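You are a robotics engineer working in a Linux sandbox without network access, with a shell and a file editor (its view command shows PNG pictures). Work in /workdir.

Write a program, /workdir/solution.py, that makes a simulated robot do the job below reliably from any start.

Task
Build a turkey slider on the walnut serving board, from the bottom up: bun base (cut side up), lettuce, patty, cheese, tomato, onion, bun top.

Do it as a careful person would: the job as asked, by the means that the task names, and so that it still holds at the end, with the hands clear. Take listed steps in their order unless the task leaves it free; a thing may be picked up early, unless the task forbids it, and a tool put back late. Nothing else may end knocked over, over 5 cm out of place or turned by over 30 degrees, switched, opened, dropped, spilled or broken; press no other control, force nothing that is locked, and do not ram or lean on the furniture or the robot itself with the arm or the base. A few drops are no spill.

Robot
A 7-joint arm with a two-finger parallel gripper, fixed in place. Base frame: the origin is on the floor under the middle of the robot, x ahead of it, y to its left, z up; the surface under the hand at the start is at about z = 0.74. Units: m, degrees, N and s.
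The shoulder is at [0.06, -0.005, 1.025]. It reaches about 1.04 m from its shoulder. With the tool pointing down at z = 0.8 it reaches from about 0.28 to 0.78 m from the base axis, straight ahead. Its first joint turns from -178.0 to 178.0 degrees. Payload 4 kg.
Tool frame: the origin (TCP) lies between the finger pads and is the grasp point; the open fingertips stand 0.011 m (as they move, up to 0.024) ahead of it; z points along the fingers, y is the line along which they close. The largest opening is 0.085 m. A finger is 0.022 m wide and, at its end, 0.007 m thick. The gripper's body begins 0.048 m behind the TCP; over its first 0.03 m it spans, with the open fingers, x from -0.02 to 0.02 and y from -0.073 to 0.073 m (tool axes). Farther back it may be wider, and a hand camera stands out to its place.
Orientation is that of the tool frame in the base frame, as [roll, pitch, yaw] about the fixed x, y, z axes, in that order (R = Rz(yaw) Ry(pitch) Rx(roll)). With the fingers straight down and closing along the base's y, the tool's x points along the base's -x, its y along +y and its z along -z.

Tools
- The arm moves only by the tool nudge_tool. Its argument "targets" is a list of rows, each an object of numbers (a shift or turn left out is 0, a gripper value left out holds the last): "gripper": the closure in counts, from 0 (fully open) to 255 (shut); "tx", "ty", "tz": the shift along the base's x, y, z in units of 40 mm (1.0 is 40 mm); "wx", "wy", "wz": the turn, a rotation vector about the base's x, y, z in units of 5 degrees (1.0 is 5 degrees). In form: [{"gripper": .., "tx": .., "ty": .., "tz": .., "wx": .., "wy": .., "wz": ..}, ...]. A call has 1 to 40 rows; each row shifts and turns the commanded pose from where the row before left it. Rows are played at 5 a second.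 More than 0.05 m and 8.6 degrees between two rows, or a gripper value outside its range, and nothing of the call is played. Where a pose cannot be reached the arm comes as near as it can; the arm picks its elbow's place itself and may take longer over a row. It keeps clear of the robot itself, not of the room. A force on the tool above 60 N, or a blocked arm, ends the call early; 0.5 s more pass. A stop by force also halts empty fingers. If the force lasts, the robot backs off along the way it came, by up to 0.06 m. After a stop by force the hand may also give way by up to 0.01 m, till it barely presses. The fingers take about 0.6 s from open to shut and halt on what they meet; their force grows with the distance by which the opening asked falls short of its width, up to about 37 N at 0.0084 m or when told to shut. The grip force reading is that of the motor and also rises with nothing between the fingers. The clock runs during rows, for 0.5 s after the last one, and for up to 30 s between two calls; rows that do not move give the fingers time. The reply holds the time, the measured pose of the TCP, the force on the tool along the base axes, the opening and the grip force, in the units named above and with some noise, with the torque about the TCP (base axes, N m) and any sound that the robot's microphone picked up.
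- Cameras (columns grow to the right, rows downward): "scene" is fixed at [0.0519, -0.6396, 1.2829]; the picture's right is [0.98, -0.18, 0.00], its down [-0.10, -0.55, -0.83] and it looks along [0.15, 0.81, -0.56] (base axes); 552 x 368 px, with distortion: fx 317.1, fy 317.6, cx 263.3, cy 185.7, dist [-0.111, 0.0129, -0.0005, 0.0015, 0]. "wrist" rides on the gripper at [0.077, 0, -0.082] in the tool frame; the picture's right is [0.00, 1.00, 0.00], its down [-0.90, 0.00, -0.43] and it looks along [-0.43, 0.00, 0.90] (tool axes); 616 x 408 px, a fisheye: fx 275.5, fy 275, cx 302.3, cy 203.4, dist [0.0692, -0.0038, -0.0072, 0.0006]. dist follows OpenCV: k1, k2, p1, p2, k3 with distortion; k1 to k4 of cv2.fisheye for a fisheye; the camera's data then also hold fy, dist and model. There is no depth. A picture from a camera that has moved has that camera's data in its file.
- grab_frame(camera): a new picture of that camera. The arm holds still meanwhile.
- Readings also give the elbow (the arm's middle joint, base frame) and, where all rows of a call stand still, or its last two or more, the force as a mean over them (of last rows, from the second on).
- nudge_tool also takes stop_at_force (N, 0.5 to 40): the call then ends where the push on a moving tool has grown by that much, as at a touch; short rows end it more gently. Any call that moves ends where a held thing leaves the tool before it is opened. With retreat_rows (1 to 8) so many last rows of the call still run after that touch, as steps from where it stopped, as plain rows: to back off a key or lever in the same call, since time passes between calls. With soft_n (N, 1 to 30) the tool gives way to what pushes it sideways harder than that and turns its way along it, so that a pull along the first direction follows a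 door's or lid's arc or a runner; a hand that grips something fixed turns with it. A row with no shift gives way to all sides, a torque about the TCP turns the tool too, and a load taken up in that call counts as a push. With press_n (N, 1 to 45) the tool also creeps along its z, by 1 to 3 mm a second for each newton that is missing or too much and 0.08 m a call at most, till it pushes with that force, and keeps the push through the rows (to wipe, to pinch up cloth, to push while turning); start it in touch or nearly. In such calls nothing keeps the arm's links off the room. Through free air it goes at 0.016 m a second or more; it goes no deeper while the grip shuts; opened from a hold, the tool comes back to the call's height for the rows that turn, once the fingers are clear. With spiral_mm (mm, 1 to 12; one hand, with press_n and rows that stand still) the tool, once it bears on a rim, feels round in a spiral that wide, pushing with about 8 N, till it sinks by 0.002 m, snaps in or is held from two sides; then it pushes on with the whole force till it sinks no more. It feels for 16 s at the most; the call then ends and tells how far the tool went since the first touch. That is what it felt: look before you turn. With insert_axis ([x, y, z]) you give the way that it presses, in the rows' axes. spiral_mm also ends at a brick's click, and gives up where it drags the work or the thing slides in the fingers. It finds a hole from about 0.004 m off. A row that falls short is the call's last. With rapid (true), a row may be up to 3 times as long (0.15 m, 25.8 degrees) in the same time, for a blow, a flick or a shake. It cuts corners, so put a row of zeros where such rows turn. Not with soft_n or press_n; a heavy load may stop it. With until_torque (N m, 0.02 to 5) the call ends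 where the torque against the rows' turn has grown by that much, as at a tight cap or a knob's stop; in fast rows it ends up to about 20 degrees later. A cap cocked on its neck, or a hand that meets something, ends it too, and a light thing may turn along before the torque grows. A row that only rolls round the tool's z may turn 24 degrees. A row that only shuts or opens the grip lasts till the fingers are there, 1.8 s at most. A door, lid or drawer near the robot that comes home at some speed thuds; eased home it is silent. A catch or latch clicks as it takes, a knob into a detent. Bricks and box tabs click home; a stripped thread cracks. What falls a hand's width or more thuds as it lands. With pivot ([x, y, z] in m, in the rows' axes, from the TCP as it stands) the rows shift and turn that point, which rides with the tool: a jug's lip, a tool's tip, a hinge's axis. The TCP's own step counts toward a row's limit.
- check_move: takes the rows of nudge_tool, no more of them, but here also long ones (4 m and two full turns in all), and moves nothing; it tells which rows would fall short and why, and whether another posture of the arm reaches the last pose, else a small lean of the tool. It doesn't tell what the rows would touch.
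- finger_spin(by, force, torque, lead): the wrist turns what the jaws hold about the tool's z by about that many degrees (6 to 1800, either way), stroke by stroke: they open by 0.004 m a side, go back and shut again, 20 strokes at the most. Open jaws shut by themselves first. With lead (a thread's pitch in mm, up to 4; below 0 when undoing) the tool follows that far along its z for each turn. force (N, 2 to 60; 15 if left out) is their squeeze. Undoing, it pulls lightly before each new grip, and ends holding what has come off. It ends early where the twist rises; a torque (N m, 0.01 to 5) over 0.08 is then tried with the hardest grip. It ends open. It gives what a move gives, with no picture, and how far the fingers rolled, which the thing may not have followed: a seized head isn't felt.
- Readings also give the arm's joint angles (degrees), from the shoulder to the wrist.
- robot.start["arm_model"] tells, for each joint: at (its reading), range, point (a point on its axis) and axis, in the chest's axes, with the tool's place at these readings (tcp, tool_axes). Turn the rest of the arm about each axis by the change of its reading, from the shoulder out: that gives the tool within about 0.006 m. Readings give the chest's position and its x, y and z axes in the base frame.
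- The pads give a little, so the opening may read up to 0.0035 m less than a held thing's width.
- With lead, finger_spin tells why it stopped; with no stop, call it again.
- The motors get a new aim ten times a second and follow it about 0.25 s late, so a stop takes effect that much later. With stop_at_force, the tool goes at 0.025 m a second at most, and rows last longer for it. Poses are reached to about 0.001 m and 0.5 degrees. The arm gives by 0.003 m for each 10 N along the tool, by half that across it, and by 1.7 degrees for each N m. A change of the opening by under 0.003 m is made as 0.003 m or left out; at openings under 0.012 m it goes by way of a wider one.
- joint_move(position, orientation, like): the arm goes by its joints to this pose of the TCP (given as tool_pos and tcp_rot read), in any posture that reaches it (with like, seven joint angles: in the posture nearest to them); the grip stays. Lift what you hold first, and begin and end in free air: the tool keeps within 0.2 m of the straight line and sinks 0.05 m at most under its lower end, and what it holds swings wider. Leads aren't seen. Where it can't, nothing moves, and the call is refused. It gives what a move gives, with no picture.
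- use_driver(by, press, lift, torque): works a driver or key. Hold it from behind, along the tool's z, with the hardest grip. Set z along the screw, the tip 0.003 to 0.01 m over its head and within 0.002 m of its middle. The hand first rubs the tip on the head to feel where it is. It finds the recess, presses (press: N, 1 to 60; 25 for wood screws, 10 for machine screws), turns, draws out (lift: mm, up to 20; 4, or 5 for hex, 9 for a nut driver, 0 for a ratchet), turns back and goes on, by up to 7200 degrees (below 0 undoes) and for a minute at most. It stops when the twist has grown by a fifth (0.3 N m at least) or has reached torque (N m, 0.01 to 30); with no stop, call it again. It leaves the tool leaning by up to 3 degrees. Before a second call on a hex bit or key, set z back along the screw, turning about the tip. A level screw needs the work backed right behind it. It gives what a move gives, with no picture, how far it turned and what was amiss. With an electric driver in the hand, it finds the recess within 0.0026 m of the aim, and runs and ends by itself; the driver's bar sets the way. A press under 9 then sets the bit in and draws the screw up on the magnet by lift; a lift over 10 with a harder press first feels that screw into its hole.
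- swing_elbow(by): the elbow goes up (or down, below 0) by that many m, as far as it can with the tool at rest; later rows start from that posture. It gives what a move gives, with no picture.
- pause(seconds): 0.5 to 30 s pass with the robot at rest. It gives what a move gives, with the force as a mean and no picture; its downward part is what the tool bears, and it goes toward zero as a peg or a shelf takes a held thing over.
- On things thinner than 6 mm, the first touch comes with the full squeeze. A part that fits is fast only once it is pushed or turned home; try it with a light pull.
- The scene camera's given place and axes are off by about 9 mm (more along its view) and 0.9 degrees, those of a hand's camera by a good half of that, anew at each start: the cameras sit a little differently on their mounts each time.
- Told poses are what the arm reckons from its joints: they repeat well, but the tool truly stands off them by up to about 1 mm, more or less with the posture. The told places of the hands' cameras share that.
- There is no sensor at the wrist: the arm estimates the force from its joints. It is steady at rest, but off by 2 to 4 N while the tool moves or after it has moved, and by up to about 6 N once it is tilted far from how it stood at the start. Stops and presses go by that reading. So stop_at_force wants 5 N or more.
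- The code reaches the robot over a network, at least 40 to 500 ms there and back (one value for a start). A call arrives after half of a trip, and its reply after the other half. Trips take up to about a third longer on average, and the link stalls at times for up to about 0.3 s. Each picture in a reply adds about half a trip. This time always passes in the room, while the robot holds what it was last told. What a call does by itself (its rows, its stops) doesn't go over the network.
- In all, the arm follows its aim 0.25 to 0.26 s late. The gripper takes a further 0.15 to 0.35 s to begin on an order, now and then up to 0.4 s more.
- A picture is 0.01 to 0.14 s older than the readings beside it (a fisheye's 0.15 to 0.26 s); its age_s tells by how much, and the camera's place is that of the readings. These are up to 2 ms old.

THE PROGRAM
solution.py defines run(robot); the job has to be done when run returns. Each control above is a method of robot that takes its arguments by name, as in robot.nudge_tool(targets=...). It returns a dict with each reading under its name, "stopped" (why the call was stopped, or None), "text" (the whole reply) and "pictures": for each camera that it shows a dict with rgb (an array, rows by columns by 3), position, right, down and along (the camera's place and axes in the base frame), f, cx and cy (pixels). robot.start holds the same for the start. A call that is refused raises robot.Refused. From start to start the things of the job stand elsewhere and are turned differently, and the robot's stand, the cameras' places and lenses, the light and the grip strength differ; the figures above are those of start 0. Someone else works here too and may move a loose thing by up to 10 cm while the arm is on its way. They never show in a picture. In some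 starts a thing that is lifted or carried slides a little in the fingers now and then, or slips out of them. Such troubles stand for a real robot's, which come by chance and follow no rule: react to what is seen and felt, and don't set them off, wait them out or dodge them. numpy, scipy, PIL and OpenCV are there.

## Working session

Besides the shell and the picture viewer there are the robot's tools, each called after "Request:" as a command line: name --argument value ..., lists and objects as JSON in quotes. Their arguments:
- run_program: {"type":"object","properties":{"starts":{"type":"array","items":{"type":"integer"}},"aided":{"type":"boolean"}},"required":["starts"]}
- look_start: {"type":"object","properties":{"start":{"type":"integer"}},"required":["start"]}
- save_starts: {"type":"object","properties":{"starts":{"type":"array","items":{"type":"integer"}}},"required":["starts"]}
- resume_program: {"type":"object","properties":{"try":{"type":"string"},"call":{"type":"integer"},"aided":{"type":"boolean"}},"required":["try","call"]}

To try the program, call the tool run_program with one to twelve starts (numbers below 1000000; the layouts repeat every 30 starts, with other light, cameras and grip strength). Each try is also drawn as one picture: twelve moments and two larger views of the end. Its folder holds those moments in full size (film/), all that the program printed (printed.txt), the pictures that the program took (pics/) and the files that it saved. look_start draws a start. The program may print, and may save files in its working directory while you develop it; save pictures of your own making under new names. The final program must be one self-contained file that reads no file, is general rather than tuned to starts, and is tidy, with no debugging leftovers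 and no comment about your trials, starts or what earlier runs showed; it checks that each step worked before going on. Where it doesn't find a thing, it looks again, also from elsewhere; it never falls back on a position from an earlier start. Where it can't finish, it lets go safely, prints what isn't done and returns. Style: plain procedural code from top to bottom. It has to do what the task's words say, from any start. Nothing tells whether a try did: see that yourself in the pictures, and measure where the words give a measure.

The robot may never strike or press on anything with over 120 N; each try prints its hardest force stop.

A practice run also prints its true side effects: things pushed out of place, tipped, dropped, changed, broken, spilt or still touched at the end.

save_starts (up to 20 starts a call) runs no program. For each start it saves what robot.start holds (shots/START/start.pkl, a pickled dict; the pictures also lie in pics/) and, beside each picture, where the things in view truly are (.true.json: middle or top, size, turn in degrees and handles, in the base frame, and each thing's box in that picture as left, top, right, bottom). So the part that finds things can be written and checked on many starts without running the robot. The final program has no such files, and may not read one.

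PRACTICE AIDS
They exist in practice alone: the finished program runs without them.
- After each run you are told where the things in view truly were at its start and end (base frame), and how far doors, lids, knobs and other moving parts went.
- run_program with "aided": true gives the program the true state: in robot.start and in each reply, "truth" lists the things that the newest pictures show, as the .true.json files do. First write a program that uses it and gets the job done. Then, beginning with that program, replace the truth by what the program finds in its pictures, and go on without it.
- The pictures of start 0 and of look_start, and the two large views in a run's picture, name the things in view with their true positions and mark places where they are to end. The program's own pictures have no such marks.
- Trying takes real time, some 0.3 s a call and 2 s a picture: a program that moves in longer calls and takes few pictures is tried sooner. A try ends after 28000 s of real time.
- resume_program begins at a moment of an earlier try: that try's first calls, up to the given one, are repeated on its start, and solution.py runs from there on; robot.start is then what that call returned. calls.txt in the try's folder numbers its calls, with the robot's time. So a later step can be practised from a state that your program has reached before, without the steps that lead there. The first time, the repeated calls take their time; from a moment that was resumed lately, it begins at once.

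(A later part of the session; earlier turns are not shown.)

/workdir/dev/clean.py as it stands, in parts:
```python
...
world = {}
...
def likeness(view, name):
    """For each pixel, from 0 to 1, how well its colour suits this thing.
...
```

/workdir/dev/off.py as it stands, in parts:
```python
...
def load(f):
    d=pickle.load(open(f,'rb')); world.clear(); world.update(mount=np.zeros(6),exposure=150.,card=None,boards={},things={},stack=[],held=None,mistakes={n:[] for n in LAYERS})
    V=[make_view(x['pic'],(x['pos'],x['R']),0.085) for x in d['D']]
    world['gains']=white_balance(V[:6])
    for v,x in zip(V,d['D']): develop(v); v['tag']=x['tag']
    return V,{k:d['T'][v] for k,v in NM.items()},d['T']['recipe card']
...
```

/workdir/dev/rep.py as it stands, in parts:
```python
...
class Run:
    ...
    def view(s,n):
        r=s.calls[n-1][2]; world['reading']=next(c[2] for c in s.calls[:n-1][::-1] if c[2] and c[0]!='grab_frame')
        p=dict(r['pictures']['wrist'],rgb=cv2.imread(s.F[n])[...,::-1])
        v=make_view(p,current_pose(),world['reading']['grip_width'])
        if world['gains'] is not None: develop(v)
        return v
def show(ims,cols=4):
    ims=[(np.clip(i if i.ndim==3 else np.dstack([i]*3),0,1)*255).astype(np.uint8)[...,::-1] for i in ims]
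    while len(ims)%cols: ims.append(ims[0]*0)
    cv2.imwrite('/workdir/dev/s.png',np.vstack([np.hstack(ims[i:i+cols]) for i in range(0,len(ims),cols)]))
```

```bash
cd /workdir; cat dev/src/e_move.py dev/src/f_task.py
```

```text
# ---------------------------------------------------------------- moving

def current_pose():
    reading = world["reading"]
    return (np.array(reading["tool_pos"]),
            Rotation.from_euler("xyz", reading["tcp_rot"], degrees=True).as_matrix())


def counts(opening):
    return int(round(255 * (1 - opening / FULL_OPENING)))


def play(robot, rows, **options):
    """Play rows; True if nothing stopped them."""
    for first in range(0, len(rows), 40):
        world["reading"] = robot.nudge_tool(targets=rows[first:first + 40], **options)
        if world["reading"]["stopped"]:
            return False
    return True


def rows_along(start, end, step):
    """Rows that ease from one pose to another, moving by about step at the most."""
    swing = sum(angle_between(start[1][:, k], end[1][:, k]) for k in (0, 2))
    way = np.diff([pose[0] for pose in blend(start, end, np.linspace(0, 1, 21))], axis=0)
    count = int(np.ceil(1.5 * max(20 * np.linalg.norm(way, axis=1).max() / step, swing / 7, 0.1)))
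    even = np.arange(1, count + 1) / count
    poses = [start] + blend(start, end, even**2 * (3 - 2 * even))
    rows = []
    for (p0, a0), (p1, a1) in zip(poses, poses[1:]):
        values = [*(p1 - p0) / 0.04, *Rotation.from_matrix(a1 @ a0.T).as_rotvec(degrees=True) / 5]
        rows.append(dict(zip(("tx", "ty", "tz", "wx", "wy", "wz"), map(float, values))))
    return rows


def move(robot, corners, step, opening=None, **options):
    """Go through these poses in straight lines; True if the tool got to the last one."""
    rows = [] if opening is None else [{"gripper": counts(opening)}]
    for start, end in zip([current_pose()] + corners, corners):
        rows += rows_along(start, end, step) + [{"tz": 0.0}]
    return play(robot, rows, **options) and np.linalg.norm(current_pose()[0] - corners[-1][0]) < 0.005


def set_grip(robot, opening):
    play(robot, [{"gripper": counts(opening)}] * 3)


def rise(robot):
    """Open the hand and lift it clear of everything on the table."""
    (x, y, z), axes = current_pose()
    move(robot, [(np.array([min(x, 0.65), y, max(z, 0.95)]), axes)], 0.03, FULL_OPENING)


def travel(robot, pose, opening=None):
    """Go to a pose by a clear way, slowly if something is held; True on arrival."""
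    points = hand_points(world["reading"]["grip_width"], opening or world["reading"]["grip_width"])
    corners = route(current_pose(), pose, points)
    if corners is None:
        return False
    return move(robot, corners, 0.02 if world["held"] else 0.04, opening)


def look(robot):
    picture = robot.grab_frame(camera="wrist")["pictures"]["wrist"]
    view = make_view(picture, current_pose(), world["reading"]["grip_width"])
    if world["gains"] is not None:
        develop(view)
    return view


def look_from(robot, poses):
    """A view from the first of these poses that the empty hand gets to, or None."""
    for pose in itertools.islice(poses, 4):
        if travel(robot, pose, FULL_OPENING):
            return look(robot)
    return None


# ---------------------------------------------------------------- the job

def survey(robot):
    """Look the table over from above and map it; each survey looks from other places."""
    rise(robot)
    set_grip(robot, 0.02)
    shift = (0, 0.03, -0.03)[world["surveys"] % 3]
    world["surveys"] += 1
    places = [(0.37, -0.24), (0.37, 0.08), (0.37, 0.40), (0.64, 0.38), (0.64, 0.08), (0.64, -0.22)]
    if current_pose()[0][1] > 0.08:
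        places = places[2::-1] + places[:2:-1]
    views = []
    for x, y in places:
        # Going by the joints also brings the elbow back up, wherever it has drifted.
        outward = bearing(np.array([x, y]))
        world["reading"] = robot.joint_move(position=[x + shift / 2, y + shift, 1.0],
                                            orientation=[180, -22, outward / 2 + 600 * shift],
                                            like=[outward, 15, 0, 95, 0, 70, 0])
        views.append(look(robot))
    if world["gains"] is None:
        world["gains"] = white_balance(views)
        for view in views:
            develop(view)
    map_boards(views)
    if "walnut board" not in world["boards"]:
        return
    map_food(views)
    if not world["mount"].any():
        calibrate_camera(robot, views)
        map_boards(views)
        map_food(views)


def calibrate_camera(robot, views):
    """Look at the handiest brightly coloured thing from several sides and correct the mount."""
    marks = {name: world["things"][name]["centre"] for name in ("cheese", "lettuce", "tomato", "onion")
             if name in world["things"]}
    if not marks:
        return
    mark = min(marks.values(), key=lambda centre: abs(np.linalg.norm(centre - SHOULDER) - 0.55))
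    views = list(views)
    for yaw, height, aside in ((-85, 0.16, 0.0), (-30, 0.2, 0.35), (30, 0.16, -0.35), (85, 0.2, 0.0)):
        poses = []
        for pitch in (0, 15, 30):
            axes = tool_axes(bearing(mark - SHOULDER) + yaw, pitch)
            poses.append((mark - axes @ (CAMERA + height * np.array([-0.3, aside, 1])), axes))
        points = hand_points(FULL_OPENING)
        views.append(look_from(robot, [pose for pose in poses if reachable(pose)
                                       and clearance([pose], points, 0.025) > 0.025]))
    world["card"] = None
    calibrate([view for view in views if view], marks)
    for view in filter(None, views):
        view["free"] = free_pixels(view)


def settle(name, centre, normal):
    """Lay a layer exactly on its support if it was seen lying about level on it."""
    half = LAYERS[name]["height"] / 2
    ring = centre + 0.5 * LAYERS[name]["radius"] * heading(np.arange(0, 360, 30.0))
    levels = ground(ring, 0, [name])
    flat = np.ptp(levels) == 0
    if name in SHEETS or angle_between(normal, UP) < (10 if flat else 6):
        level = min(levels, key=lambda z: abs(z + half - centre[2]))
        if abs(level + half - centre[2]) < (0.009 if name in SHEETS else 0.0035):
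            return np.append(centre[:2], level + half), UP
    return centre, normal


def measure(name, views):
    """Fit a layer to close views and note its pose; False if it is not where it was thought."""
    thing, height = world["things"][name], LAYERS[name]["height"]
    face = UP * height / 2 * (name == "bun base")
    centre, normal = thing["centre"], UP
    centre, score = spot(views, name, centre - 0.03, centre + 0.03, (centre + face)[2])
    centre = centre - face
    if score < 0.15:
        return False
    if name in ("patty", "bun top"):
        if (seeds(views, centre + UP * height / 2) > 0.05) != (name == "bun top"):
            return False
    if name in SHEETS:
        found = fit_sheet(views, name, centre)
        if found is None or found[2] < 0.3:
            return False
        centre, thing["yaw"], thing["share"] = found
    else:
        *fitted, quality = fit_disc(views, name, centre, thing["normal"])
        if quality > 0.5:
            centre, normal = fitted
        elif score < 0.35:
            return False
    thing["centre"], thing["normal"] = settle(name, centre, normal)
    return True


def is_there(view, name):
    """Whether a view shows a layer where it was last measured."""
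    thing = world["things"][name]
    middle = thing["centre"] + thing["normal"] * LAYERS[name]["height"] / 2 * (name == "bun base")
    seen, score = spot([view], name, middle - 0.03, middle + 0.03, middle[2])
    return score > 0.15 and np.linalg.norm(seen - middle) < 0.008


def examine(robot, name):
    """Find a layer's exact pose from both sides; returns the views, or None if it is not there."""
    if name not in world["things"]:
        return None
    centre = world["things"][name]["centre"]
    side = 1 if np.cross(centre - SHOULDER, current_pose()[0] - centre)[2] > 0 else -1
    views = [look_from(robot, viewpoints(centre, s)) for s in (side, -side)]
    if not all(views) or not measure(name, views):
        return None
    return views


def lies_in_place(name):
    thing = world["things"][name]
    offset = thing["centre"] - UP * LAYERS[name]["height"] / 2 - stack_top()
    allowed = 0.015 if name == "bun base" else 0.01 if name in SHEETS else 0.007
    return (np.hypot(*offset[:2]) < allowed and -0.006 < offset[2] < 0.012
            and angle_between(thing["normal"], UP) < 15)


def feel_offset(robot, pose):
    """Touch the bare surface beside a sheet; how much higher it is than mapped."""
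    opening = openings("cheese")[0]
    tips = np.vstack([part[part[:, 2] == part[:, 2].max()] for part in hand_parts(opening)[0:3:2]])
    for reach, angle in itertools.product((0.055, 0.07, 0.09, 0.12), range(0, 360, 20)):
        points = pose[0] + reach * heading(angle) + tips @ pose[1].T
        levels = np.append(ground(points, 0.008), ground(points, -0.008))
        touching = (pose[0] + reach * heading(angle) + UP * (levels[0] - points[:, 2].min()), pose[1])
        poses = [raised(touching, h) for h in (-0.004, 0.003, 0.04)]
        if (np.ptp(levels) == 0 and all(map(reachable, poses))
                and clearance(poses[1:], hand_points(opening), 0.008) > 0):
            if not (travel(robot, poses[2], opening) and move(robot, [raised(touching, 0.005)], 0.012)):
                return 0.0
            touched = not play(robot, [{"tz": -0.0007 / 0.04}] * 15, stop_at_force=5)
            offset = current_pose()[0][2] - touching[0][2]
            move(robot, [poses[2]], 0.02)
            return offset if touched and abs(offset) < 0.003 else 0.0
    return 0.0


def pick(robot, name, views, tried):
    """Grip a layer and lift it a little; True if it came along."""
    choice = plan_grasp(name, tried)
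    if choice is None:
        return False
    thing, layer = world["things"][name], LAYERS[name]
    wide, grip, _ = openings(name)

    def grasp_pose():
        return hand_pose(name, thing["centre"] - thing["normal"] * layer["height"] / 2,
                         thing["normal"], *choice)

    offset = feel_offset(robot, grasp_pose()) if name in SHEETS else 0.0
    planned = thing["centre"]
    if not travel(robot, backed_off(grasp_pose(), HOVER), wide):
        return False
    view = look(robot)
    if not (is_there(view, name) and measure(name, [view] if name in SHEETS else views + [view])):
        return False
    if np.linalg.norm(thing["centre"] - planned) > 0.006:
        return False
    pose = grasp_pose()
    if name in SHEETS:
        # The fingertips press on the sheet and fold it up between them as they close.
        pose = raised(pose, offset + layer["height"] - 0.002)
        depth = 0.0028 + 0.0008 * min(len(tried), 3)
        arrived = move(robot, [raised(pose, 0.014)], 0.02) and move(robot, [raised(pose, 0.004)], 0.005)
        if arrived:
            touching = world["reading"]["wrist_force"][2] > 8
            down = 0 if touching else (pose[0][2] - depth - current_pose()[0][2]) / 0.04
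            play(robot, [{"tz": float(down) / 4}] * 4 + TUNE[name]["mid"] + [{"gripper": counts(grip)}] * 3
                 + [{"tz": 0.05}] * 2 + [{"tz": 0.25}] * 2)
    else:
        arrived = (move(robot, [backed_off(pose, 0.012)], 0.015, stop_at_force=7)
                   and move(robot, [pose], 0.004, stop_at_force=7))
        if arrived:
            set_grip(robot, grip)
    tried.append(choice[0])
    if not arrived:
        move(robot, [backed_off(pose, HOVER)], 0.02)
        return False
    world["held"] = dict(name=name, pitch=choice[1], normal=thing["normal"] @ pose[1],
                         centre=(thing["centre"] - pose[0]) @ pose[1])
    move(robot, [raised(pose, 0.04)], 0.01)
    if not still_held(look(robot)):
        return False
    del world["things"][name]
    return True


def still_held(view):
    """Whether the layer is still between the fingers: a sheet is felt, the others are seen."""
    held, (position, axes) = world["held"], view["pose"]
    name, layer = held["name"], LAYERS[held["name"]]
    if name in SHEETS:
        there = 0.001 < view["opening"] < 0.012 and world["reading"]["finger_force"] > 1.5
    else:
        # A layer that stayed behind on the table shows only beyond the front half of this face.
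        rear = box_points((-0.6, 0.1), (-0.4, 0.4), (0, 0), 0.1) * layer["radius"]
        rear[:, 2] = -rear[:, :2] @ held["normal"][:2] / held["normal"][2]
        face = held["centre"] + held["normal"] * layer["height"] / 2 + rear
        cover = sample(likeness(view, name), project(view, position + face @ axes.T)[None]).mean()
        there = cover > 0.2
        seen, _, quality = fit_disc([view], name, position + axes @ held["centre"], axes @ held["normal"], stiffness=20)
        held["seen"] = (seen - position) @ axes - held["centre"]; held["q"] = quality; held["cover"] = cover
    if not there:
        world["held"] = None
    return there


def stack_is_there(view):
    """Whether the view shows the stack, or at first the bare board, where it was mapped."""
    if world["stack"]:
        return is_there(view, world["stack"][-1])
    top = stack_top()
    board = find_board([view], "walnut board", top - 0.2, top + 0.2)
    return bool(board) and np.linalg.norm(board["centre"] - top) < 0.01


def set_down(robot, bottom):
    """Lay the held layer level on this point, let go and rise; False if the way is barred."""
    held = world["held"]
    name = held["name"]
    yaw = placing_yaw(name, bottom, held["pitch"])
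    if yaw is None:
        return False
    axes = tool_axes(yaw, held["pitch"])
    centre = bottom + UP * LAYERS[name]["height"] / 2
    pose = (centre + UP * (TUNE[name]["h"] if name in SHEETS else 0.0005) - axes @ held["centre"], axes)
    if not travel(robot, raised(pose, 0.035)):
        return False
    if move(robot, [raised(pose, 0.012)], 0.008):
        move(robot, [pose], 0.003, **({} if name in SHEETS else {"stop_at_force": 6}))
    set_grip(robot, openings(name)[2])
    world["held"] = None
    world["things"][name] = dict(centre=centre, normal=UP)
    move(robot, [raised(pose, 0.06)], 0.012)
    return True


def set_aside(robot):
    """Lay the held layer on a bare part of the table; True once the hand is empty."""
    for place in free_places()[:40:4]:
        if not still_held(look(robot)) or set_down(robot, place):
            return True
    return False


def deliver(robot):
    """Carry the held layer to the stack and lay it on; False if the scene must be looked over."""
    pose = next(stack_viewpoints(), None)
    arrived = pose is not None and travel(robot, pose)
    view = look(robot)
    if not still_held(view):
        return False
    doubtful = arrived and not stack_is_there(view)
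    if not doubtful and set_down(robot, stack_top()):
        return True
    if not set_aside(robot):
        raise RuntimeError("there is no clear way to set the %s down" % world["held"]["name"])
    if doubtful:
        del world["stack"][-1:]
    return False


def build(robot):
    """Lay the layers in order. One counts as laid only once it is seen in its place."""
    tried = {name: [] for name in LAYERS}
    survey(robot)
    for _ in range(ATTEMPTS):
        name = list(LAYERS)[len(world["stack"])]
        views = "walnut board" in world["boards"] and examine(robot, name)
        if not views:
            if world["surveys"] > ATTEMPTS / 4:
                raise RuntimeError("the %s or the walnut board is not to be found" % name)
            survey(robot)
        elif lies_in_place(name):
            world["stack"].append(name)
            if len(world["stack"]) == len(LAYERS):
                return
        elif pick(robot, name, views, tried[name]) and not deliver(robot):
            survey(robot)
    raise RuntimeError("too many attempts have failed")


def run(robot):
    world.clear()
    world.update(reading=robot.start, mount=np.zeros(6), gains=None, exposure=150.0, surveys=0,
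                 boards={}, card=None, things={}, stack=[], held=None)
    try:
        build(robot)
        print("The slider is built.")
    except (RuntimeError, robot.Refused) as trouble:
        print("Not done (%s). Missing from the slider: %s."
              % (trouble, ", ".join(list(LAYERS)[len(world["stack"]):])))
        if world["held"]:
            set_aside(robot)
    rise(robot)
```

```bash
cd /workdir; cat dev/x1.py dev/wrap.py dev/ed.py dev/lg.sh dev/rep.py dev/pics.py
```

```text
import os
TUNE = {}
for _n in SHEETS:
    _a, _b = os.urandom(2)
    _h, _o = [(0.002, 0.013), (0.009, 0.03), (0.016, 0.03), (0.016, 0.03)][_a % 4]
    TUNE[_n] = dict(h=_h, open=_o, mid=[[], [{"gripper": counts(0.013)}] * 2 + [{"tz": 0.05}]][_b % 2])


# ---- development wrapper (not part of the final program)
def _instrument():
    import pickle, time, traceback, types
    G = globals(); log = open('log.txt', 'w'); state = dict(n=0, depth=0, T={}); calls = []
    def fmt(x):
        if isinstance(x, np.ndarray): return str(np.round(x, 4).tolist()) if x.size < 8 else 'arr'
        if isinstance(x, (float, np.floating)): return '%.4g' % x
        if isinstance(x, dict): return 'view' if 'raw' in x else '{' + ' '.join('%s:%s' % (k, fmt(v)) for k, v in x.items()) + '}'
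        if isinstance(x, (list, tuple)): return '(' + ' '.join(fmt(v) for v in x[:8]) + ')'
        if isinstance(x, types.SimpleNamespace): return ''
        return str(x)[:40]
    def say(*a): log.write('  ' * state['depth'] + ' '.join(map(str, a)) + '\n'); log.flush()
    G['_say'] = say; G['_state'] = state
    def trace(name, enter):
        f = G[name]
        def g(*a, **k):
            if enter: say('>', name, *[fmt(x) for x in a if isinstance(x, str)]); state['depth'] += 1
            held = world.get('held')
            try: r = f(*a, **k)
            finally: state['depth'] -= enter
            extra = ''
            if name == 'measure': extra = fmt(world['things'].get(a[0]))
            if name == 'map_food': extra = fmt({k: v['centre'] for k, v in world['things'].items()})
            if name == 'map_boards': extra = fmt(world['boards']) + fmt(world['card'])
            if name == 'calibrate': extra = fmt(world['mount'])
            if name == 'still_held': extra = fmt(held)
            if name in ('measure', 'still_held') and state['T']:
                n = a[0] if name == 'measure' else held['name']
                t = [t for k, t in state['T'].items() if n in k]
                if t: extra += ' TRUE %s top %s %s' % (t[0]['centre'], t[0]['top_z'], t[0].get('lies_open', ''))
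                if t and name == 'still_held': extra += ' TRUEOFF ' + fmt((np.array(t[0]['centre']) - a[0]['pose'][0]) @ a[0]['pose'][1] - held['centre'])
            say('<' if enter else '=', name, *[fmt(x) for x in a if isinstance(x, str)], '->', fmt(r), extra); return r
        G[name] = g
    for n in 'survey examine pick deliver set_down set_aside calibrate_camera feel_offset reset_posture'.split():
        if n in G: trace(n, 1)
    for n in 'measure fit_disc fit_sheet plan_grasp still_held stack_is_there lies_in_place map_food map_boards calibrate'.split() + EXTRA:
        if n in G: trace(n, 0)
    def proxy(robot):
        def method(name):
            def call(**k):
                state['n'] += 1
                try: r = getattr(robot, name)(**k)
                except robot.Refused as e: say('#%d REFUSED' % state['n'], name, e); calls.append((name, k, None)); raise
                for t in r.pop('truth', None) or []: state['T'][t['name']] = t
                calls.append((name, k, {**r, 'pictures': {c: {a: b for a, b in p.items() if a != 'rgb'} for c, p in r.get('pictures', {}).items()}}))
                if name == 'grab_frame': say('#%d PIC' % state['n'])
                elif 'tool_pos' in r: say('#%d' % state['n'], name[:5], 't%.0f' % r['clock'], r['tool_pos'], r['tcp_rot'], 'F', r['wrist_force'], 'w', r['grip_width'], r['finger_force'], 'e%.2f' % r['elbow'][2], ('STOP ' + r['stopped'][:150]) if r['stopped'] else '')
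                return r
            return call
        return types.SimpleNamespace(start=robot.start, Refused=robot.Refused, **{n: method(n) for n in ('nudge_tool', 'grab_frame', 'joint_move', 'pause', 'check_move', 'swing_elbow')})
    inner = G['run']
    def outer(robot):
        t0 = time.process_time(); say('TUNE', G.get('TUNE'))
        try: inner(proxy(robot))
        except Exception: say(traceback.format_exc()); print('EXC', traceback.format_exc()[-300:])
        say('cpu', time.process_time() - t0, 'mount', fmt(world['mount']))
        pickle.dump(dict(calls=calls, T=state['T'], start={k: v for k, v in robot.start.items() if k != 'pictures'}), open('calls.pkl', 'wb'))
    G['run'] = outer
ATTEMPTS = 22
EXTRA = ['spot', 'find_board', 'seeds', 'is_there']
_instrument()
def sub(f,a,b):
    p='/workdir/dev/src/'+f; s=open(p).read(); assert s.count(a)==1,(f,a,s.count(a)); open(p,'w').write(s.replace(a,b))
def repl(f,start,end,new):
    p='/workdir/dev/src/'+f; s=open(p).read(); a=s.index(start); b=s.index(end,a+1) if end else len(s); open(p,'w').write(s[:a]+new+s[b:])
#!/bin/bash
# condensed log: lg.sh run [pattern]
grep -E "measure|still_held|stack_is_there|lies_in|plan_grasp|> survey|> set_aside|REFUSED|Trace|Error|STOP.*(limit|left|block|short)|${2:-@@@}" /workdir/runs/$1/log.txt | sed -e 's/normal:\[0.0, 0.0, 1.0\]//; s/normal:\[0.0, 0.0, -1.0\]//; s/centre://g; s/^ *//; s/, /,/g; s/-> //; s/^= //' | cut -c1-200
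# offline access to a recorded run
import pickle,re,glob,os,numpy as np,cv2
exec(open('/workdir/dev/clean.py').read())
np.set_printoptions(precision=4,suppress=True,linewidth=200)
class Run:
    def __init__(s,name):
        s.d='/workdir/runs/'+name; s.log=open(s.d+'/log.txt').read(); s.calls=pickle.load(open(s.d+'/calls.pkl','rb'))['calls']
        fs=sorted(glob.glob(s.d+'/pics/*_wrist.png'),key=lambda f:int(os.path.basename(f).split('_')[0]))[1:]
        s.ns=[int(x) for x in re.findall(r'#(\d+) PIC',s.log)]; s.F=dict(zip(s.ns,fs[-len(s.ns):]))
        world.clear(); world.update(mount=np.zeros(6),gains=None,exposure=150.,card=None,boards={},things={},stack=[],held=None)
        world['gains']=white_balance([s.view(n) for n in s.ns[:6]])
        world['mount']=np.array(eval(re.search(r'mount (\[.*\])',s.log).group(1)))
    def view(s,n):
        r=s.calls[n-1][2]; world['reading']=next(c[2] for c in s.calls[:n-1][::-1] if c[2] and c[0]!='grab_frame')
        p=dict(r['pictures']['wrist'],rgb=cv2.imread(s.F[n])[...,::-1])
        v=make_view(p,current_pose(),world['reading']['grip_width'])
        if world['gains'] is not None: develop(v)
        return v
def show(ims,cols=4):
    ims=[(np.clip(i if i.ndim==3 else np.dstack([i]*3),0,1)*255).astype(np.uint8)[...,::-1] for i in ims]
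    while len(ims)%cols: ims.append(ims[0]*0)
    cv2.imwrite('/workdir/dev/s.png',np.vstack([np.hstack(ims[i:i+cols]) for i in range(0,len(ims),cols)]))
import sys,glob,cv2,numpy as np,os,re
# usage: pics.py run n1 n2 .. [--crop ..] [--s] [--c]   (n = call numbers of PIC in log.txt)
a=sys.argv[1:]; crop=None; s=1; cols=4; sel=[]; i=0
while i<len(a):
    if a[i]=='--crop': crop=list(map(int,a[i+1:i+5])); i+=5
    elif a[i]=='--s': s=float(a[i+1]); i+=2
    elif a[i]=='--c': cols=int(a[i+1]); i+=2
    elif 'start' in a[i]:
        run=glob.glob(f'/workdir/runs/{a[i]}')[0]; fs=[f for f in sorted(glob.glob(run+'/pics/*_wrist.png'),key=lambda f:int(os.path.basename(f).split('_')[0]))][1:]
        ns=[int(x) for x in re.findall(r'#(\d+) PIC',open(run+'/log.txt').read())]; fs=fs[-len(ns):]; F=dict(zip(ns,fs)); tag=a[i][4:]; i+=1
    elif ':' in a[i]: p,q=map(int,a[i].split(':')); sel+=[(tag,n,F[n]) for n in ns if p<=n<=q]; i+=1
    else: sel.append((tag,int(a[i]),F[int(a[i])])); i+=1
ims=[]
for t,n,f in sel:
    im=cv2.imread(f)
    if crop: im=im[crop[1]:crop[3],crop[0]:crop[2]]
    im=cv2.resize(im,None,fx=s,fy=s,interpolation=cv2.INTER_AREA if s<1 else cv2.INTER_CUBIC)
    cv2.putText(im,f'{t} #{n}',(3,14),0,0.5,(0,255,255),1); ims.append(im)
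while len(ims)%cols: ims.append(ims[0]*0)
cv2.imwrite('/workdir/dev/s.png',np.vstack([np.hstack(ims[i:i+cols]) for i in range(0,len(ims),cols)]))
```

```bash
cd /workdir; ls runs | tail -20; for s in 4 7 16; do echo == $s; dev/lg.sh 016_start$s "is_there|spot" | tail -14; done
```

```text
014_start10
014_start4
015_start0
015_start10
015_start12
015_start16
015_start25
015_start4
016_start0
016_start1
016_start10
016_start12
016_start16
016_start2
016_start3
016_start4
016_start5
016_start6
016_start7
016_start8
== 4
plan_grasp tomato (10.4 0) 
spot tomato ([0.5977,0.4526,0.7535] 0.9943) 
is_there tomato True 
spot tomato ([0.5977,0.4526,0.7535] 0.9682) 
measure tomato True {[0.5976,0.4527,0.7535] } TRUE [0.598,0.453,0.754] top 0.758 
still_held True {name:tomato pitch:0  [0.0,0.0,0.0185] seen:[0.0032,-0.0004,0.0002] q:1 cover:0.9902} TRUE [0.597,0.453,0.788] top 0.795  TRUEOFF [-0.0,-0.0003,0.005]
still_held True {name:tomato pitch:0  [0.0,0.0,0.0185] seen:[0.0035,-0.0004,0.0002] q:1 cover:0.9723} TRUE [0.463,0.206,0.83] top 0.837  TRUEOFF [0.0001,-0.0005,0.0054]
spot cheese ([0.5199,0.2303,0.797] 0.1231) 
is_there cheese False 
stack_is_there False 
> set_aside
still_held True {name:tomato pitch:0  [0.0,0.0,0.0185] seen:[0.0035,-0.0004,0.0002] q:1 cover:0.9739} TRUE [0.463,0.206,0.83] top 0.837  TRUEOFF [0.0001,-0.0005,0.0054]
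> survey
#216 REFUSED joint_move it found no way there; nothing moved
== 7
plan_grasp tomato (60.61 0) 
spot tomato ([0.4402,0.323,0.7445] 0.713) 
is_there tomato True 
spot tomato ([0.4402,0.321,0.7445] 0.8538) 
measure tomato True {[0.4402,0.3209,0.7445] } TRUE [0.441,0.321,0.745] top 0.749 
still_held True {name:tomato pitch:0  [0.0,0.0,0.0185] seen:[0.0024,-0.0002,0.0002] q:0.8974 cover:0.927} TRUE [0.44,0.32,0.782] top 0.787  TRUEOFF [-0.0003,0.0005,0.0021]
still_held True {name:tomato pitch:0  [0.0,0.0,0.0185] seen:[0.0022,-0.0002,0.0002] q:0.9744 cover:0.997} TRUE [0.415,0.115,0.827] top 0.832  TRUEOFF [0.0004,0.0003,0.0023]
spot cheese ([0.4749,0.1359,0.7905] 0.2864) 
is_there cheese False 
stack_is_there False 
> set_aside
still_held True {name:tomato pitch:0  [0.0,0.0,0.0185] seen:[0.0022,-0.0001,0.0002] q:1 cover:0.9966} TRUE [0.415,0.115,0.827] top 0.832  TRUEOFF [0.0004,0.0003,0.0023]
> survey
#177 REFUSED joint_move it found no way there; nothing moved
== 16
plan_grasp tomato (2.335 0) 
spot tomato ([0.4795,0.2606,0.7445] 0.9991) 
is_there tomato True 
spot tomato ([0.4795,0.2606,0.7445] 0.986) 
measure tomato True {[0.4798,0.2607,0.7445] } TRUE [0.48,0.261,0.745] top 0.749 
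still_held True {name:tomato pitch:0  [0.0,0.0,0.0185] seen:[0.0028,-0.0004,0.0003] q:0.9744 cover:0.9837} TRUE [0.48,0.261,0.781] top 0.787  TRUEOFF [-0.0003,-0.0007,0.0035]
still_held True {name:tomato pitch:0  [0.0,0.0,0.0185] seen:[0.0025,-0.0005,0.0003] q:1 cover:0.997} TRUE [0.559,0.213,0.826] top 0.832  TRUEOFF [-0.0006,-0.0001,0.0032]
spot cheese ([0.6197,0.2363,0.7905] 0.1671) 
is_there cheese False 
stack_is_there False 
> set_aside
still_held True {name:tomato pitch:0  [0.0,0.0,0.0185] seen:[0.0025,-0.0004,0.0003] q:1 cover:0.9955} TRUE [0.559,0.213,0.826] top 0.832  TRUEOFF [-0.0006,-0.0001,0.0032]
> survey
#177 REFUSED joint_move it found no way there; nothing moved
```

```bash
cd /workdir; timeout 100 python3 dev/pics.py 016_start4 207 016_start7 131 016_start16 131 016_start5 35 --c 2
```

```text
(no output)
```

View /workdir/dev/s.png

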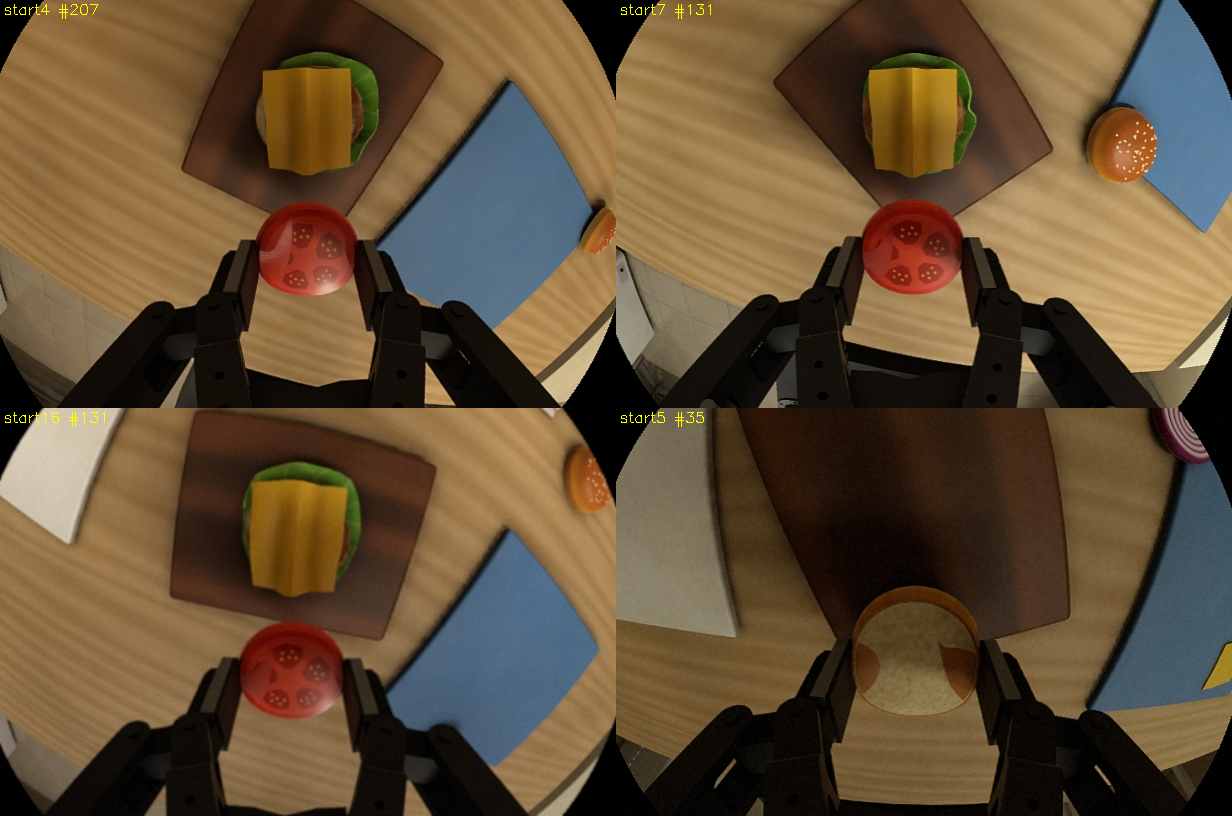

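```bash
cd /workdir; cat > dev/t9.py <<'E'
exec(open('/workdir/dev/rep.py').read())
ims=[]
for r,n in (('016_start4',207),('016_start7',131),('016_start16',131)):
    R=Run(r); v=R.view(n); h,s,val=v['hsv']
    box=(slice(90,160),slice(275,335))
    print(r,'gains',world['gains'],'exp',world['exposure'],[np.percentile(a[box],[5,25,50,75,95]).round(2) for a in (h,s,val)], 'wood hue',v['wood hue'][120,300])
    ims+= [v['rgb']/1.5,likeness(v,'cheese')]
R=Run('016_start5'); v=R.view(35); h,s,val=v['hsv']; box=(slice(20,170),slice(230,400))
print(world['exposure'],[np.percentile(a[box],[5,25,50,75,95]).round(2) for a in (h,s,val)])
ims+= [v['rgb']/1.5,likeness(v,'walnut board')]
show([cv2.resize(i,None,fx=.5,fy=.5) for i in ims])
E
timeout 200 python3 dev/t9.py; sed -n 1,80p runs/016_start5/log.txt | cut -c1-220 | grep -nE "PIC|measure|plan|deliver|find_board|#3[0-9]"
```

```text
016_start4 gains [1.     1.0534 1.1566] exp 152.28775024414062 [array([36.06, 36.78, 37.28, 37.94, 38.65]), array([0.84, 0.88, 0.9 , 0.92, 0.94]), array([0.59, 0.69, 0.74, 0.78, 0.84])] wood hue 35.43367
016_start7 gains [1.     0.9959 1.0177] exp 171.3485107421875 [array([35.29, 36.49, 37.51, 39.46, 40.95]), array([0.75, 0.79, 0.9 , 0.93, 0.94]), array([0.5 , 0.62, 0.73, 0.87, 1.03])] wood hue 35.48284
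016_start16 gains [1.     1.0328 1.0566] exp 146.84317016601562 [array([36.04, 36.81, 37.53, 38.57, 40.29]), array([0.84, 0.87, 0.89, 0.92, 0.94]), array([0.68, 0.75, 0.84, 0.9 , 1.05])] wood hue 35.501644
117.70938110351562 [array([14.84, 21.08, 22.92, 24.29, 26.26]), array([0.47, 0.57, 0.68, 0.76, 0.87]), array([0.11, 0.23, 0.36, 0.43, 0.56])]
6:  #4 PIC
8:  #6 PIC
10:  #8 PIC
12:  #10 PIC
14:  #12 PIC
16:  #14 PIC
17:  = find_board walnut board -> {centre:[0.5291, 0.0041, 0.756] yaw:18.52} 
18:  = find_board white board -> {centre:[0.5545, 0.2323, 0.749] yaw:87.18} 
19:  = find_board blue board -> {centre:[0.4777, -0.2574, 0.749] yaw:86.89} 
33:    #16 PIC
35:    #18 PIC
37:    #20 PIC
39:    #22 PIC
42:  = find_board walnut board -> {centre:[0.5193, 0.0066, 0.756] yaw:18.57} 
43:  = find_board white board -> {centre:[0.5447, 0.2314, 0.749] yaw:87.09} 
44:  = find_board blue board -> {centre:[0.4703, -0.2515, 0.749] yaw:87.25} 
59:  #24 PIC
61:  #26 PIC
64:  = measure bun base -> True {centre:[0.4388, 0.2095, 0.7558] normal:[-0.3385, 0.0184, 0.9408]} TRUE [0.44, 0.209, 0.757] top 0.773 
68:  = plan_grasp bun base -> (-10.68 -3) 
70:  #28 PIC
75:  = measure bun base -> True {centre:[0.4392, 0.2092, 0.7559] normal:[-0.3437, 0.0203, 0.9389]} TRUE [0.44, 0.209, 0.757] top 0.773 
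77:  #30 nudge t69 [0.4348, 0.209, 0.7701] [-177.4, -17.2, -11.1] F [-1.5, 0.3, 0.9] w 0.076 0.0 e1.36 
78:  #31 nudge t71 [0.435, 0.2091, 0.7698] [-177.4, -17.2, -11.1] F [-1.1, 0.9, 0.7] w 0.0503 0.4 e1.36 
79:  #32 nudge t73 [0.4343, 0.21, 0.8093] [-177.2, -16.9, -10.8] F [-0.3, 0.6, -0.6] w 0.0503 0.4 e1.38 
80:  #33 PIC
```

View /workdir/dev/s.png

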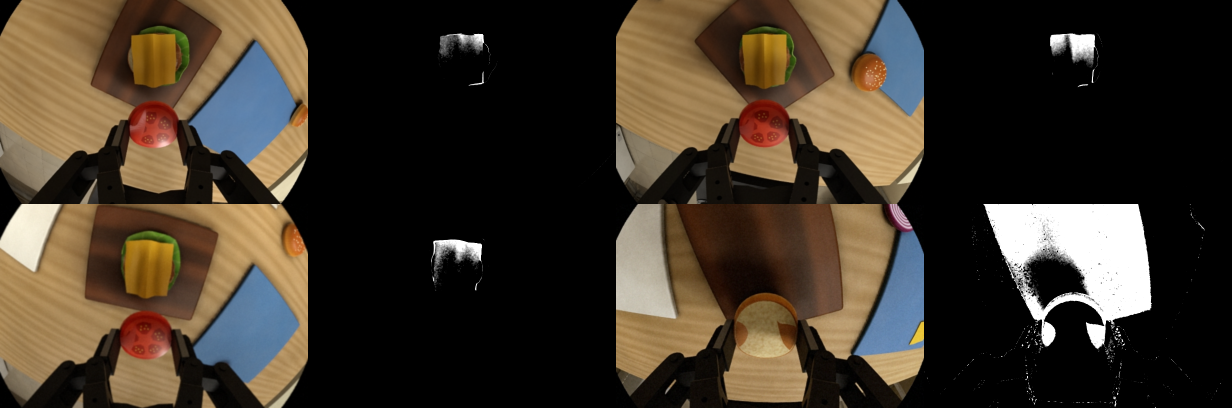

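```bash
cd /workdir; grep -E "PIC|> (pick|examine|deliver)|still_held" runs/016_start5/log.txt | sed -n 11,26p | cut -c1-60; timeout 100 python3 dev/pics.py 016_start5 24 26 28 33 35 016_start0 28:40 --crop 158 60 458 360 --c 4
```

```text
> examine bun base
  #24 PIC
  #26 PIC
> pick bun base
  #28 PIC
  #33 PIC
  = still_held -> True {name:bun base pitch:-3 normal:[-0.05
> deliver
  #35 PIC
  = still_held -> True {name:bun base pitch:-3 normal:[-0.05
    #36 PIC
    = still_held -> True {name:bun base pitch:-3 normal:[-0.
  #45 PIC
  #47 PIC
  #49 PIC
  #51 PIC
```

View /workdir/dev/s.png

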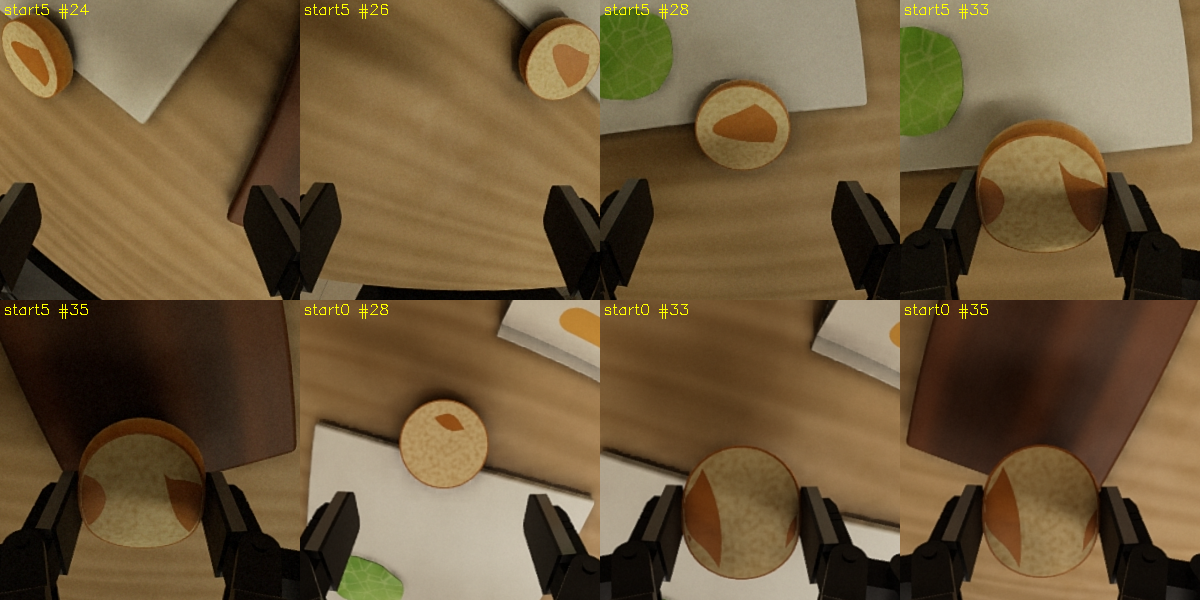

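```bash
cd /workdir; cat > dev/t10.py <<'E'
import pickle,glob,numpy as np
for r in ['016_start4','016_start7','016_start16','016_start5','016_start1','016_start3']:
    c=pickle.load(open(f'runs/{r}/calls.pkl','rb'))['calls']
    last=None
    for i,(n,k,x) in enumerate(c):
        if n=='joint_move' and i>14 and (x is None or c[i-1][0]!='grab_frame'):
            key=[q for q in last if 'joint' in q][0]
            print(r,i+1,'OK' if x else 'REFUSED',last['tool_pos'],last['tcp_rot'],last[key],'->',np.round(k['position'],2),np.round(k['orientation']), x and x[key])
        if x and n!='grab_frame': last=x
c=pickle.load(open(f'runs/016_start0/calls.pkl','rb'))['calls']
for n,k,x in c[:14]:
    if n=='joint_move': print(np.round(k['position'],2),x[key],x['clock'])
E
timeout 100 python3 dev/t10.py; for s in 1 3; do echo == $s; dev/lg.sh 016_start$s | grep -vE "still_held True|plan_grasp" | cut -c1-150; done; grep -E "PIC|> (pick|examine|deliver)" runs/016_start0/log.txt | sed -n 18,24p | cut -c1-60
```

```text
016_start4 183 OK [0.5273, 0.1105, 0.9497] [-157.8, 0.2, 27.7] [-6.2, 35.3, -11.5, 80.6, -14.1, 74.5, 28.7] -> [0.38 0.43 1.  ] [180. -22.  42.] [47.4, 20.2, -11.3, 95.3, 13.7, 44.2, -23.9]
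016_start4 216 REFUSED [0.3995, 0.36, 0.9502] [179.9, -0.2, 47.3] [53.9, 29.6, 11.5, 85.4, -6.1, 65.4, 5.9] -> [0.36 0.37 1.  ] [180. -22.   6.] None
016_start7 140 OK [0.4395, 0.3198, 0.9497] [179.8, 0.2, 40.3] [52.0, 30.5, 18.9, 84.8, -10.1, 66.6, 8.8] -> [0.38 0.43 1.  ] [180. -22.  42.] [46.1, 20.5, -13.3, 95.2, 15.1, 44.5, -24.8]
016_start7 177 REFUSED [0.4397, 0.3199, 0.95] [-179.9, 0.1, 40.8] [49.9, 30.2, 16.0, 84.8, -8.8, 66.3, 8.4] -> [0.36 0.37 1.  ] [180. -22.   6.] None
016_start16 140 OK [0.4796, 0.2596, 0.9499] [180.0, -3.1, 32.2] [28.1, 27.8, -5.3, 88.6, 2.8, 60.7, -1.8] -> [0.38 0.43 1.  ] [180. -22.  42.] [46.5, 20.5, -13.0, 95.1, 15.2, 44.7, -25.3]
016_start16 177 REFUSED [0.4802, 0.2607, 0.9497] [179.8, 0.1, 32.3] [44.7, 30.4, 20.5, 85.4, -10.9, 66.4, 9.9] -> [0.36 0.37 1.  ] [180. -22.   6.] None
016_start5 44 OK [0.3796, 0.3803, 0.9503] [-179.7, 2.9, 50.0] [35.0, 34.5, -25.0, 80.2, 14.0, 71.3, -11.2] -> [0.38 0.43 1.  ] [180. -22.  42.] [45.2, 20.5, -14.6, 95.1, 16.0, 44.8, -25.9]
016_start5 77 REFUSED [0.3804, 0.3796, 0.9495] [179.7, -0.2, 50.3] [59.5, 30.1, 15.3, 85.0, -8.0, 65.8, 7.3] -> [0.36 0.37 1.  ] [180. -22.   6.] None
016_start1 174 OK [0.4795, 0.0641, 0.9495] [179.9, 0.1, 9.6] [18.5, 21.4, 13.6, 99.1, -5.5, 60.3, 6.5] -> [ 0.38 -0.21  1.  ] [180. -22.   2.] [-73.1, 5.0, -29.2, 115.7, -18.4, 45.7, 56.9]
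016_start3 44 OK [0.5596, 0.0798, 0.9501] [179.8, 0.0, 9.7] [8.3, 31.2, -1.3, 82.3, 1.0, 66.4, -0.1] -> [ 0.38 -0.21  1.  ] [180. -22.   2.] [-74.0, 5.4, -30.2, 115.4, -18.3, 46.1, 57.1]
[ 0.37 -0.24  1.  ] [-47.3, 2.1, -0.6, 118.2, -16.7, 41.7, 40.8] 13.6
[0.37 0.08 1.  ] [-16.7, -10.2, -29.3, 127.8, -3.4, 39.3, -5.1] 16.9
[0.37 0.4  1.  ] [79.0, 18.0, 25.4, 99.6, 5.6, 45.4, -35.9] 22.0
[0.64 0.38 1.  ] [47.5, 41.6, 23.8, 60.3, -10.8, 59.4, -12.9] 24.7
[0.64 0.08 1.  ] [-1.9, 26.4, -16.3, 86.3, 13.9, 47.2, -15.4] 27.8
[ 0.64 -0.22  1.  ] [-23.2, 30.0, 0.6, 79.0, -7.3, 49.9, 18.0] 30.6
== 1
> survey
measure bun base True {[0.6869,0.0627,0.7485] } TRUE [0.687,0.063,0.749] top 0.757 
lies_in_place bun base False 
measure bun base True {[0.687,0.0627,0.7485] } TRUE [0.687,0.063,0.749] top 0.757 
stack_is_there True 
measure bun base True {[0.5364,0.0733,0.7645] } TRUE [0.537,0.073,0.765] top 0.773 
lies_in_place bun base True 
measure lettuce True {[0.4803,0.3963,0.7498]  yaw:10.31 share:1.346} TRUE [0.481,0.397,0.75] top 0.751 1.0
lies_in_place lettuce False 
measure lettuce True {[0.4801,0.3964,0.7498]  yaw:9.462 share:1.329} TRUE [0.481,0.397,0.75] top 0.751 1.0
stack_is_there True 
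measure lettuce True {[0.5365,0.0741,0.7737]  yaw:90 share:1.168} TRUE [0.537,0.074,0.776] top 0.785 0.97
lies_in_place lettuce True 
measure patty True {[0.652,0.1511,0.7475] } TRUE [0.652,0.152,0.747] top 0.755 
lies_in_place patty False 
measure patty True {[0.652,0.1511,0.7475] } TRUE [0.652,0.152,0.747] top 0.755 
stack_is_there True 
measure patty True {[0.5358,0.0722,0.782] } TRUE [0.536,0.074,0.782] top 0.789 
lies_in_place patty True 
measure cheese True {[0.5628,-0.2367,0.75]  yaw:29.74 share:0.9761} TRUE [0.563,-0.236,0.75] top 0.75 1.0
lies_in_place cheese False 
measure cheese True {[0.5629,-0.2361,0.75]  yaw:30.74 share:0.9672} TRUE [0.563,-0.236,0.75] top 0.75 1.0
stack_is_there True 
measure cheese True {[0.5349,0.073,0.7905]  yaw:9.09 share:0.9715} TRUE [0.535,0.073,0.791] top 0.799 0.99
lies_in_place cheese True 
measure tomato True {[0.4526,0.2911,0.7513] normal:[-0.2704,-0.1111,0.9563]} TRUE [0.453,0.292,0.751] top 0.763 
lies_in_place tomato False 
measure tomato True {[0.4525,0.291,0.7512] normal:[-0.2758,-0.1156,0.9542]} TRUE [0.453,0.292,0.751] top 0.763 
stack_is_there True 
measure tomato True {[0.538,0.0741,0.796] } TRUE [0.538,0.075,0.799] top 0.806 
lies_in_place tomato True 
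measure onion True {[0.6115,-0.0718,0.753] } TRUE [0.612,-0.071,0.753] top 0.757 
lies_in_place onion False 
measure onion True {[0.6116,-0.0716,0.753] } TRUE [0.612,-0.071,0.753] top 0.757 
stack_is_there True 
measure onion True {[0.5358,0.0831,0.8045] } TRUE [0.536,0.084,0.805] top 0.813 
lies_in_place onion False 
measure onion True {[0.5359,0.0836,0.8045] } TRUE [0.536,0.084,0.805] top 0.813 
#168 nudge t346 [0.5364,0.0834,0.8467] [-179.9,-0.1,20.7] F [1.7,-0.9,-2.9] w 0.0446 0.1 e1.36 STOP stopped in row 4: the held thing left the tool; th
still_held False {name:onion pitch:0  [0.0,0.0,0.0196] seen:[-0.0,-0.0,0.0] q:0 cover:0} TRUE [0.534,0.089,0.804] top 0.812  TRUEOFF [0.0575,-0.0161,0
> survey
measure onion True {[0.5337,0.0876,0.8037] normal:[0.0605,0.1707,0.9835]} TRUE [0.534,0.089,0.804] top 0.812 
lies_in_place onion False 
measure onion True {[0.5336,0.088,0.8035] normal:[0.0513,0.1664,0.9847]} TRUE [0.534,0.089,0.804] top 0.812 
stack_is_there True 
measure onion True {[0.5373,0.0729,0.8045] } TRUE [0.538,0.073,0.806] top 0.811 
lies_in_place onion True 
measure bun top True {[0.8447,-0.1903,0.754] } TRUE [0.846,-0.19,0.752] top 0.768 
lies_in_place bun top False 
measure bun top True {[0.8449,-0.1903,0.754] } TRUE [0.846,-0.19,0.752] top 0.768 
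stack_is_there True 
measure bun top True {[0.5389,0.0701,0.8225] } TRUE [0.538,0.07,0.821] top 0.838 
lies_in_place bun top True 
== 3
> survey
measure bun base True {[0.4707,-0.1211,0.7575] } TRUE [0.47,-0.122,0.758] top 0.766 
lies_in_place bun base False 
measure bun base True {[0.4707,-0.1211,0.7575] } TRUE [0.47,-0.122,0.758] top 0.766 
stack_is_there False 
> set_aside
> survey
measure bun base True {[0.5598,0.0819,0.7485] } TRUE [0.559,0.081,0.749] top 0.757 
lies_in_place bun base False 
measure bun base True {[0.5598,0.0817,0.7485] } TRUE [0.559,0.081,0.749] top 0.757 
stack_is_there True 
measure bun base True {[0.419,0.0435,0.7645] } TRUE [0.419,0.042,0.765] top 0.773 
lies_in_place bun base True 
measure lettuce True {[0.5228,0.3264,0.7498]  yaw:75.96 share:1.346} TRUE [0.522,0.325,0.75] top 0.751 1.0
lies_in_place lettuce False 
measure lettuce True {[0.5233,0.3258,0.7498]  yaw:77.01 share:1.32} TRUE [0.522,0.325,0.75] top 0.751 1.0
stack_is_there True 
measure lettuce True {[0.4163,0.0476,0.7737]  yaw:20.85 share:1.112} TRUE [0.416,0.046,0.776] top 0.786 0.91
lies_in_place lettuce True 
measure patty True {[0.6286,-0.3108,0.7539] normal:[0.0967,-0.3417,0.9348]} TRUE [0.628,-0.312,0.754] top 0.767 
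lies_in_place patty False 
measure patty True {[0.6283,-0.3113,0.7535] normal:[0.0956,-0.3333,0.938]} TRUE [0.628,-0.312,0.754] top 0.767 
stack_is_there True 
measure patty True {[0.42,0.0425,0.782] } TRUE [0.419,0.044,0.782] top 0.789 
lies_in_place patty True 
measure cheese True {[0.4973,-0.2591,0.75]  yaw:18.43 share:0.987} TRUE [0.497,-0.26,0.75] top 0.75 1.0
lies_in_place cheese False 
measure cheese True {[0.4972,-0.2588,0.75]  yaw:18.44 share:0.9857} TRUE [0.497,-0.26,0.75] top 0.75 1.0
stack_is_there True 
measure cheese True {[0.4179,0.0444,0.7905]  yaw:6.147 share:0.8717} TRUE [0.419,0.043,0.793] top 0.801 0.89
lies_in_place cheese True 
measure tomato True {[0.6064,-0.0222,0.7445] } TRUE [0.606,-0.023,0.745] top 0.749 
lies_in_place tomato False 
measure tomato True {[0.6065,-0.0221,0.7445] } TRUE [0.606,-0.023,0.745] top 0.749 
stack_is_there True 
measure tomato True {[0.4191,0.0448,0.801] normal:[0.0092,0.1757,0.9844]} TRUE [0.418,0.044,0.801] top 0.809 
lies_in_place tomato True 
measure onion True {[0.6989,0.0675,0.744] } TRUE [0.698,0.067,0.744] top 0.748 
lies_in_place onion False 
measure onion True {[0.6987,0.068,0.744] } TRUE [0.698,0.067,0.744] top 0.748 
stack_is_there True 
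measure onion True {[0.4189,0.0442,0.8048] normal:[-0.0217,-0.0173,0.9996]} TRUE [0.419,0.043,0.807] top 0.811 
lies_in_place onion True 
measure bun top True {[0.5982,-0.1102,0.763] } TRUE [0.597,-0.111,0.761] top 0.777 
lies_in_place bun top False 
measure bun top True {[0.5979,-0.1101,0.763] } TRUE [0.597,-0.111,0.761] top 0.777 
stack_is_there True 
measure bun top True {[0.419,0.0443,0.824] } TRUE [0.419,0.043,0.822] top 0.838 
lies_in_place bun top True 
  #35 PIC
> examine bun base
  #42 PIC
  #44 PIC
> examine lettuce
  #46 PIC
  #48 PIC
```

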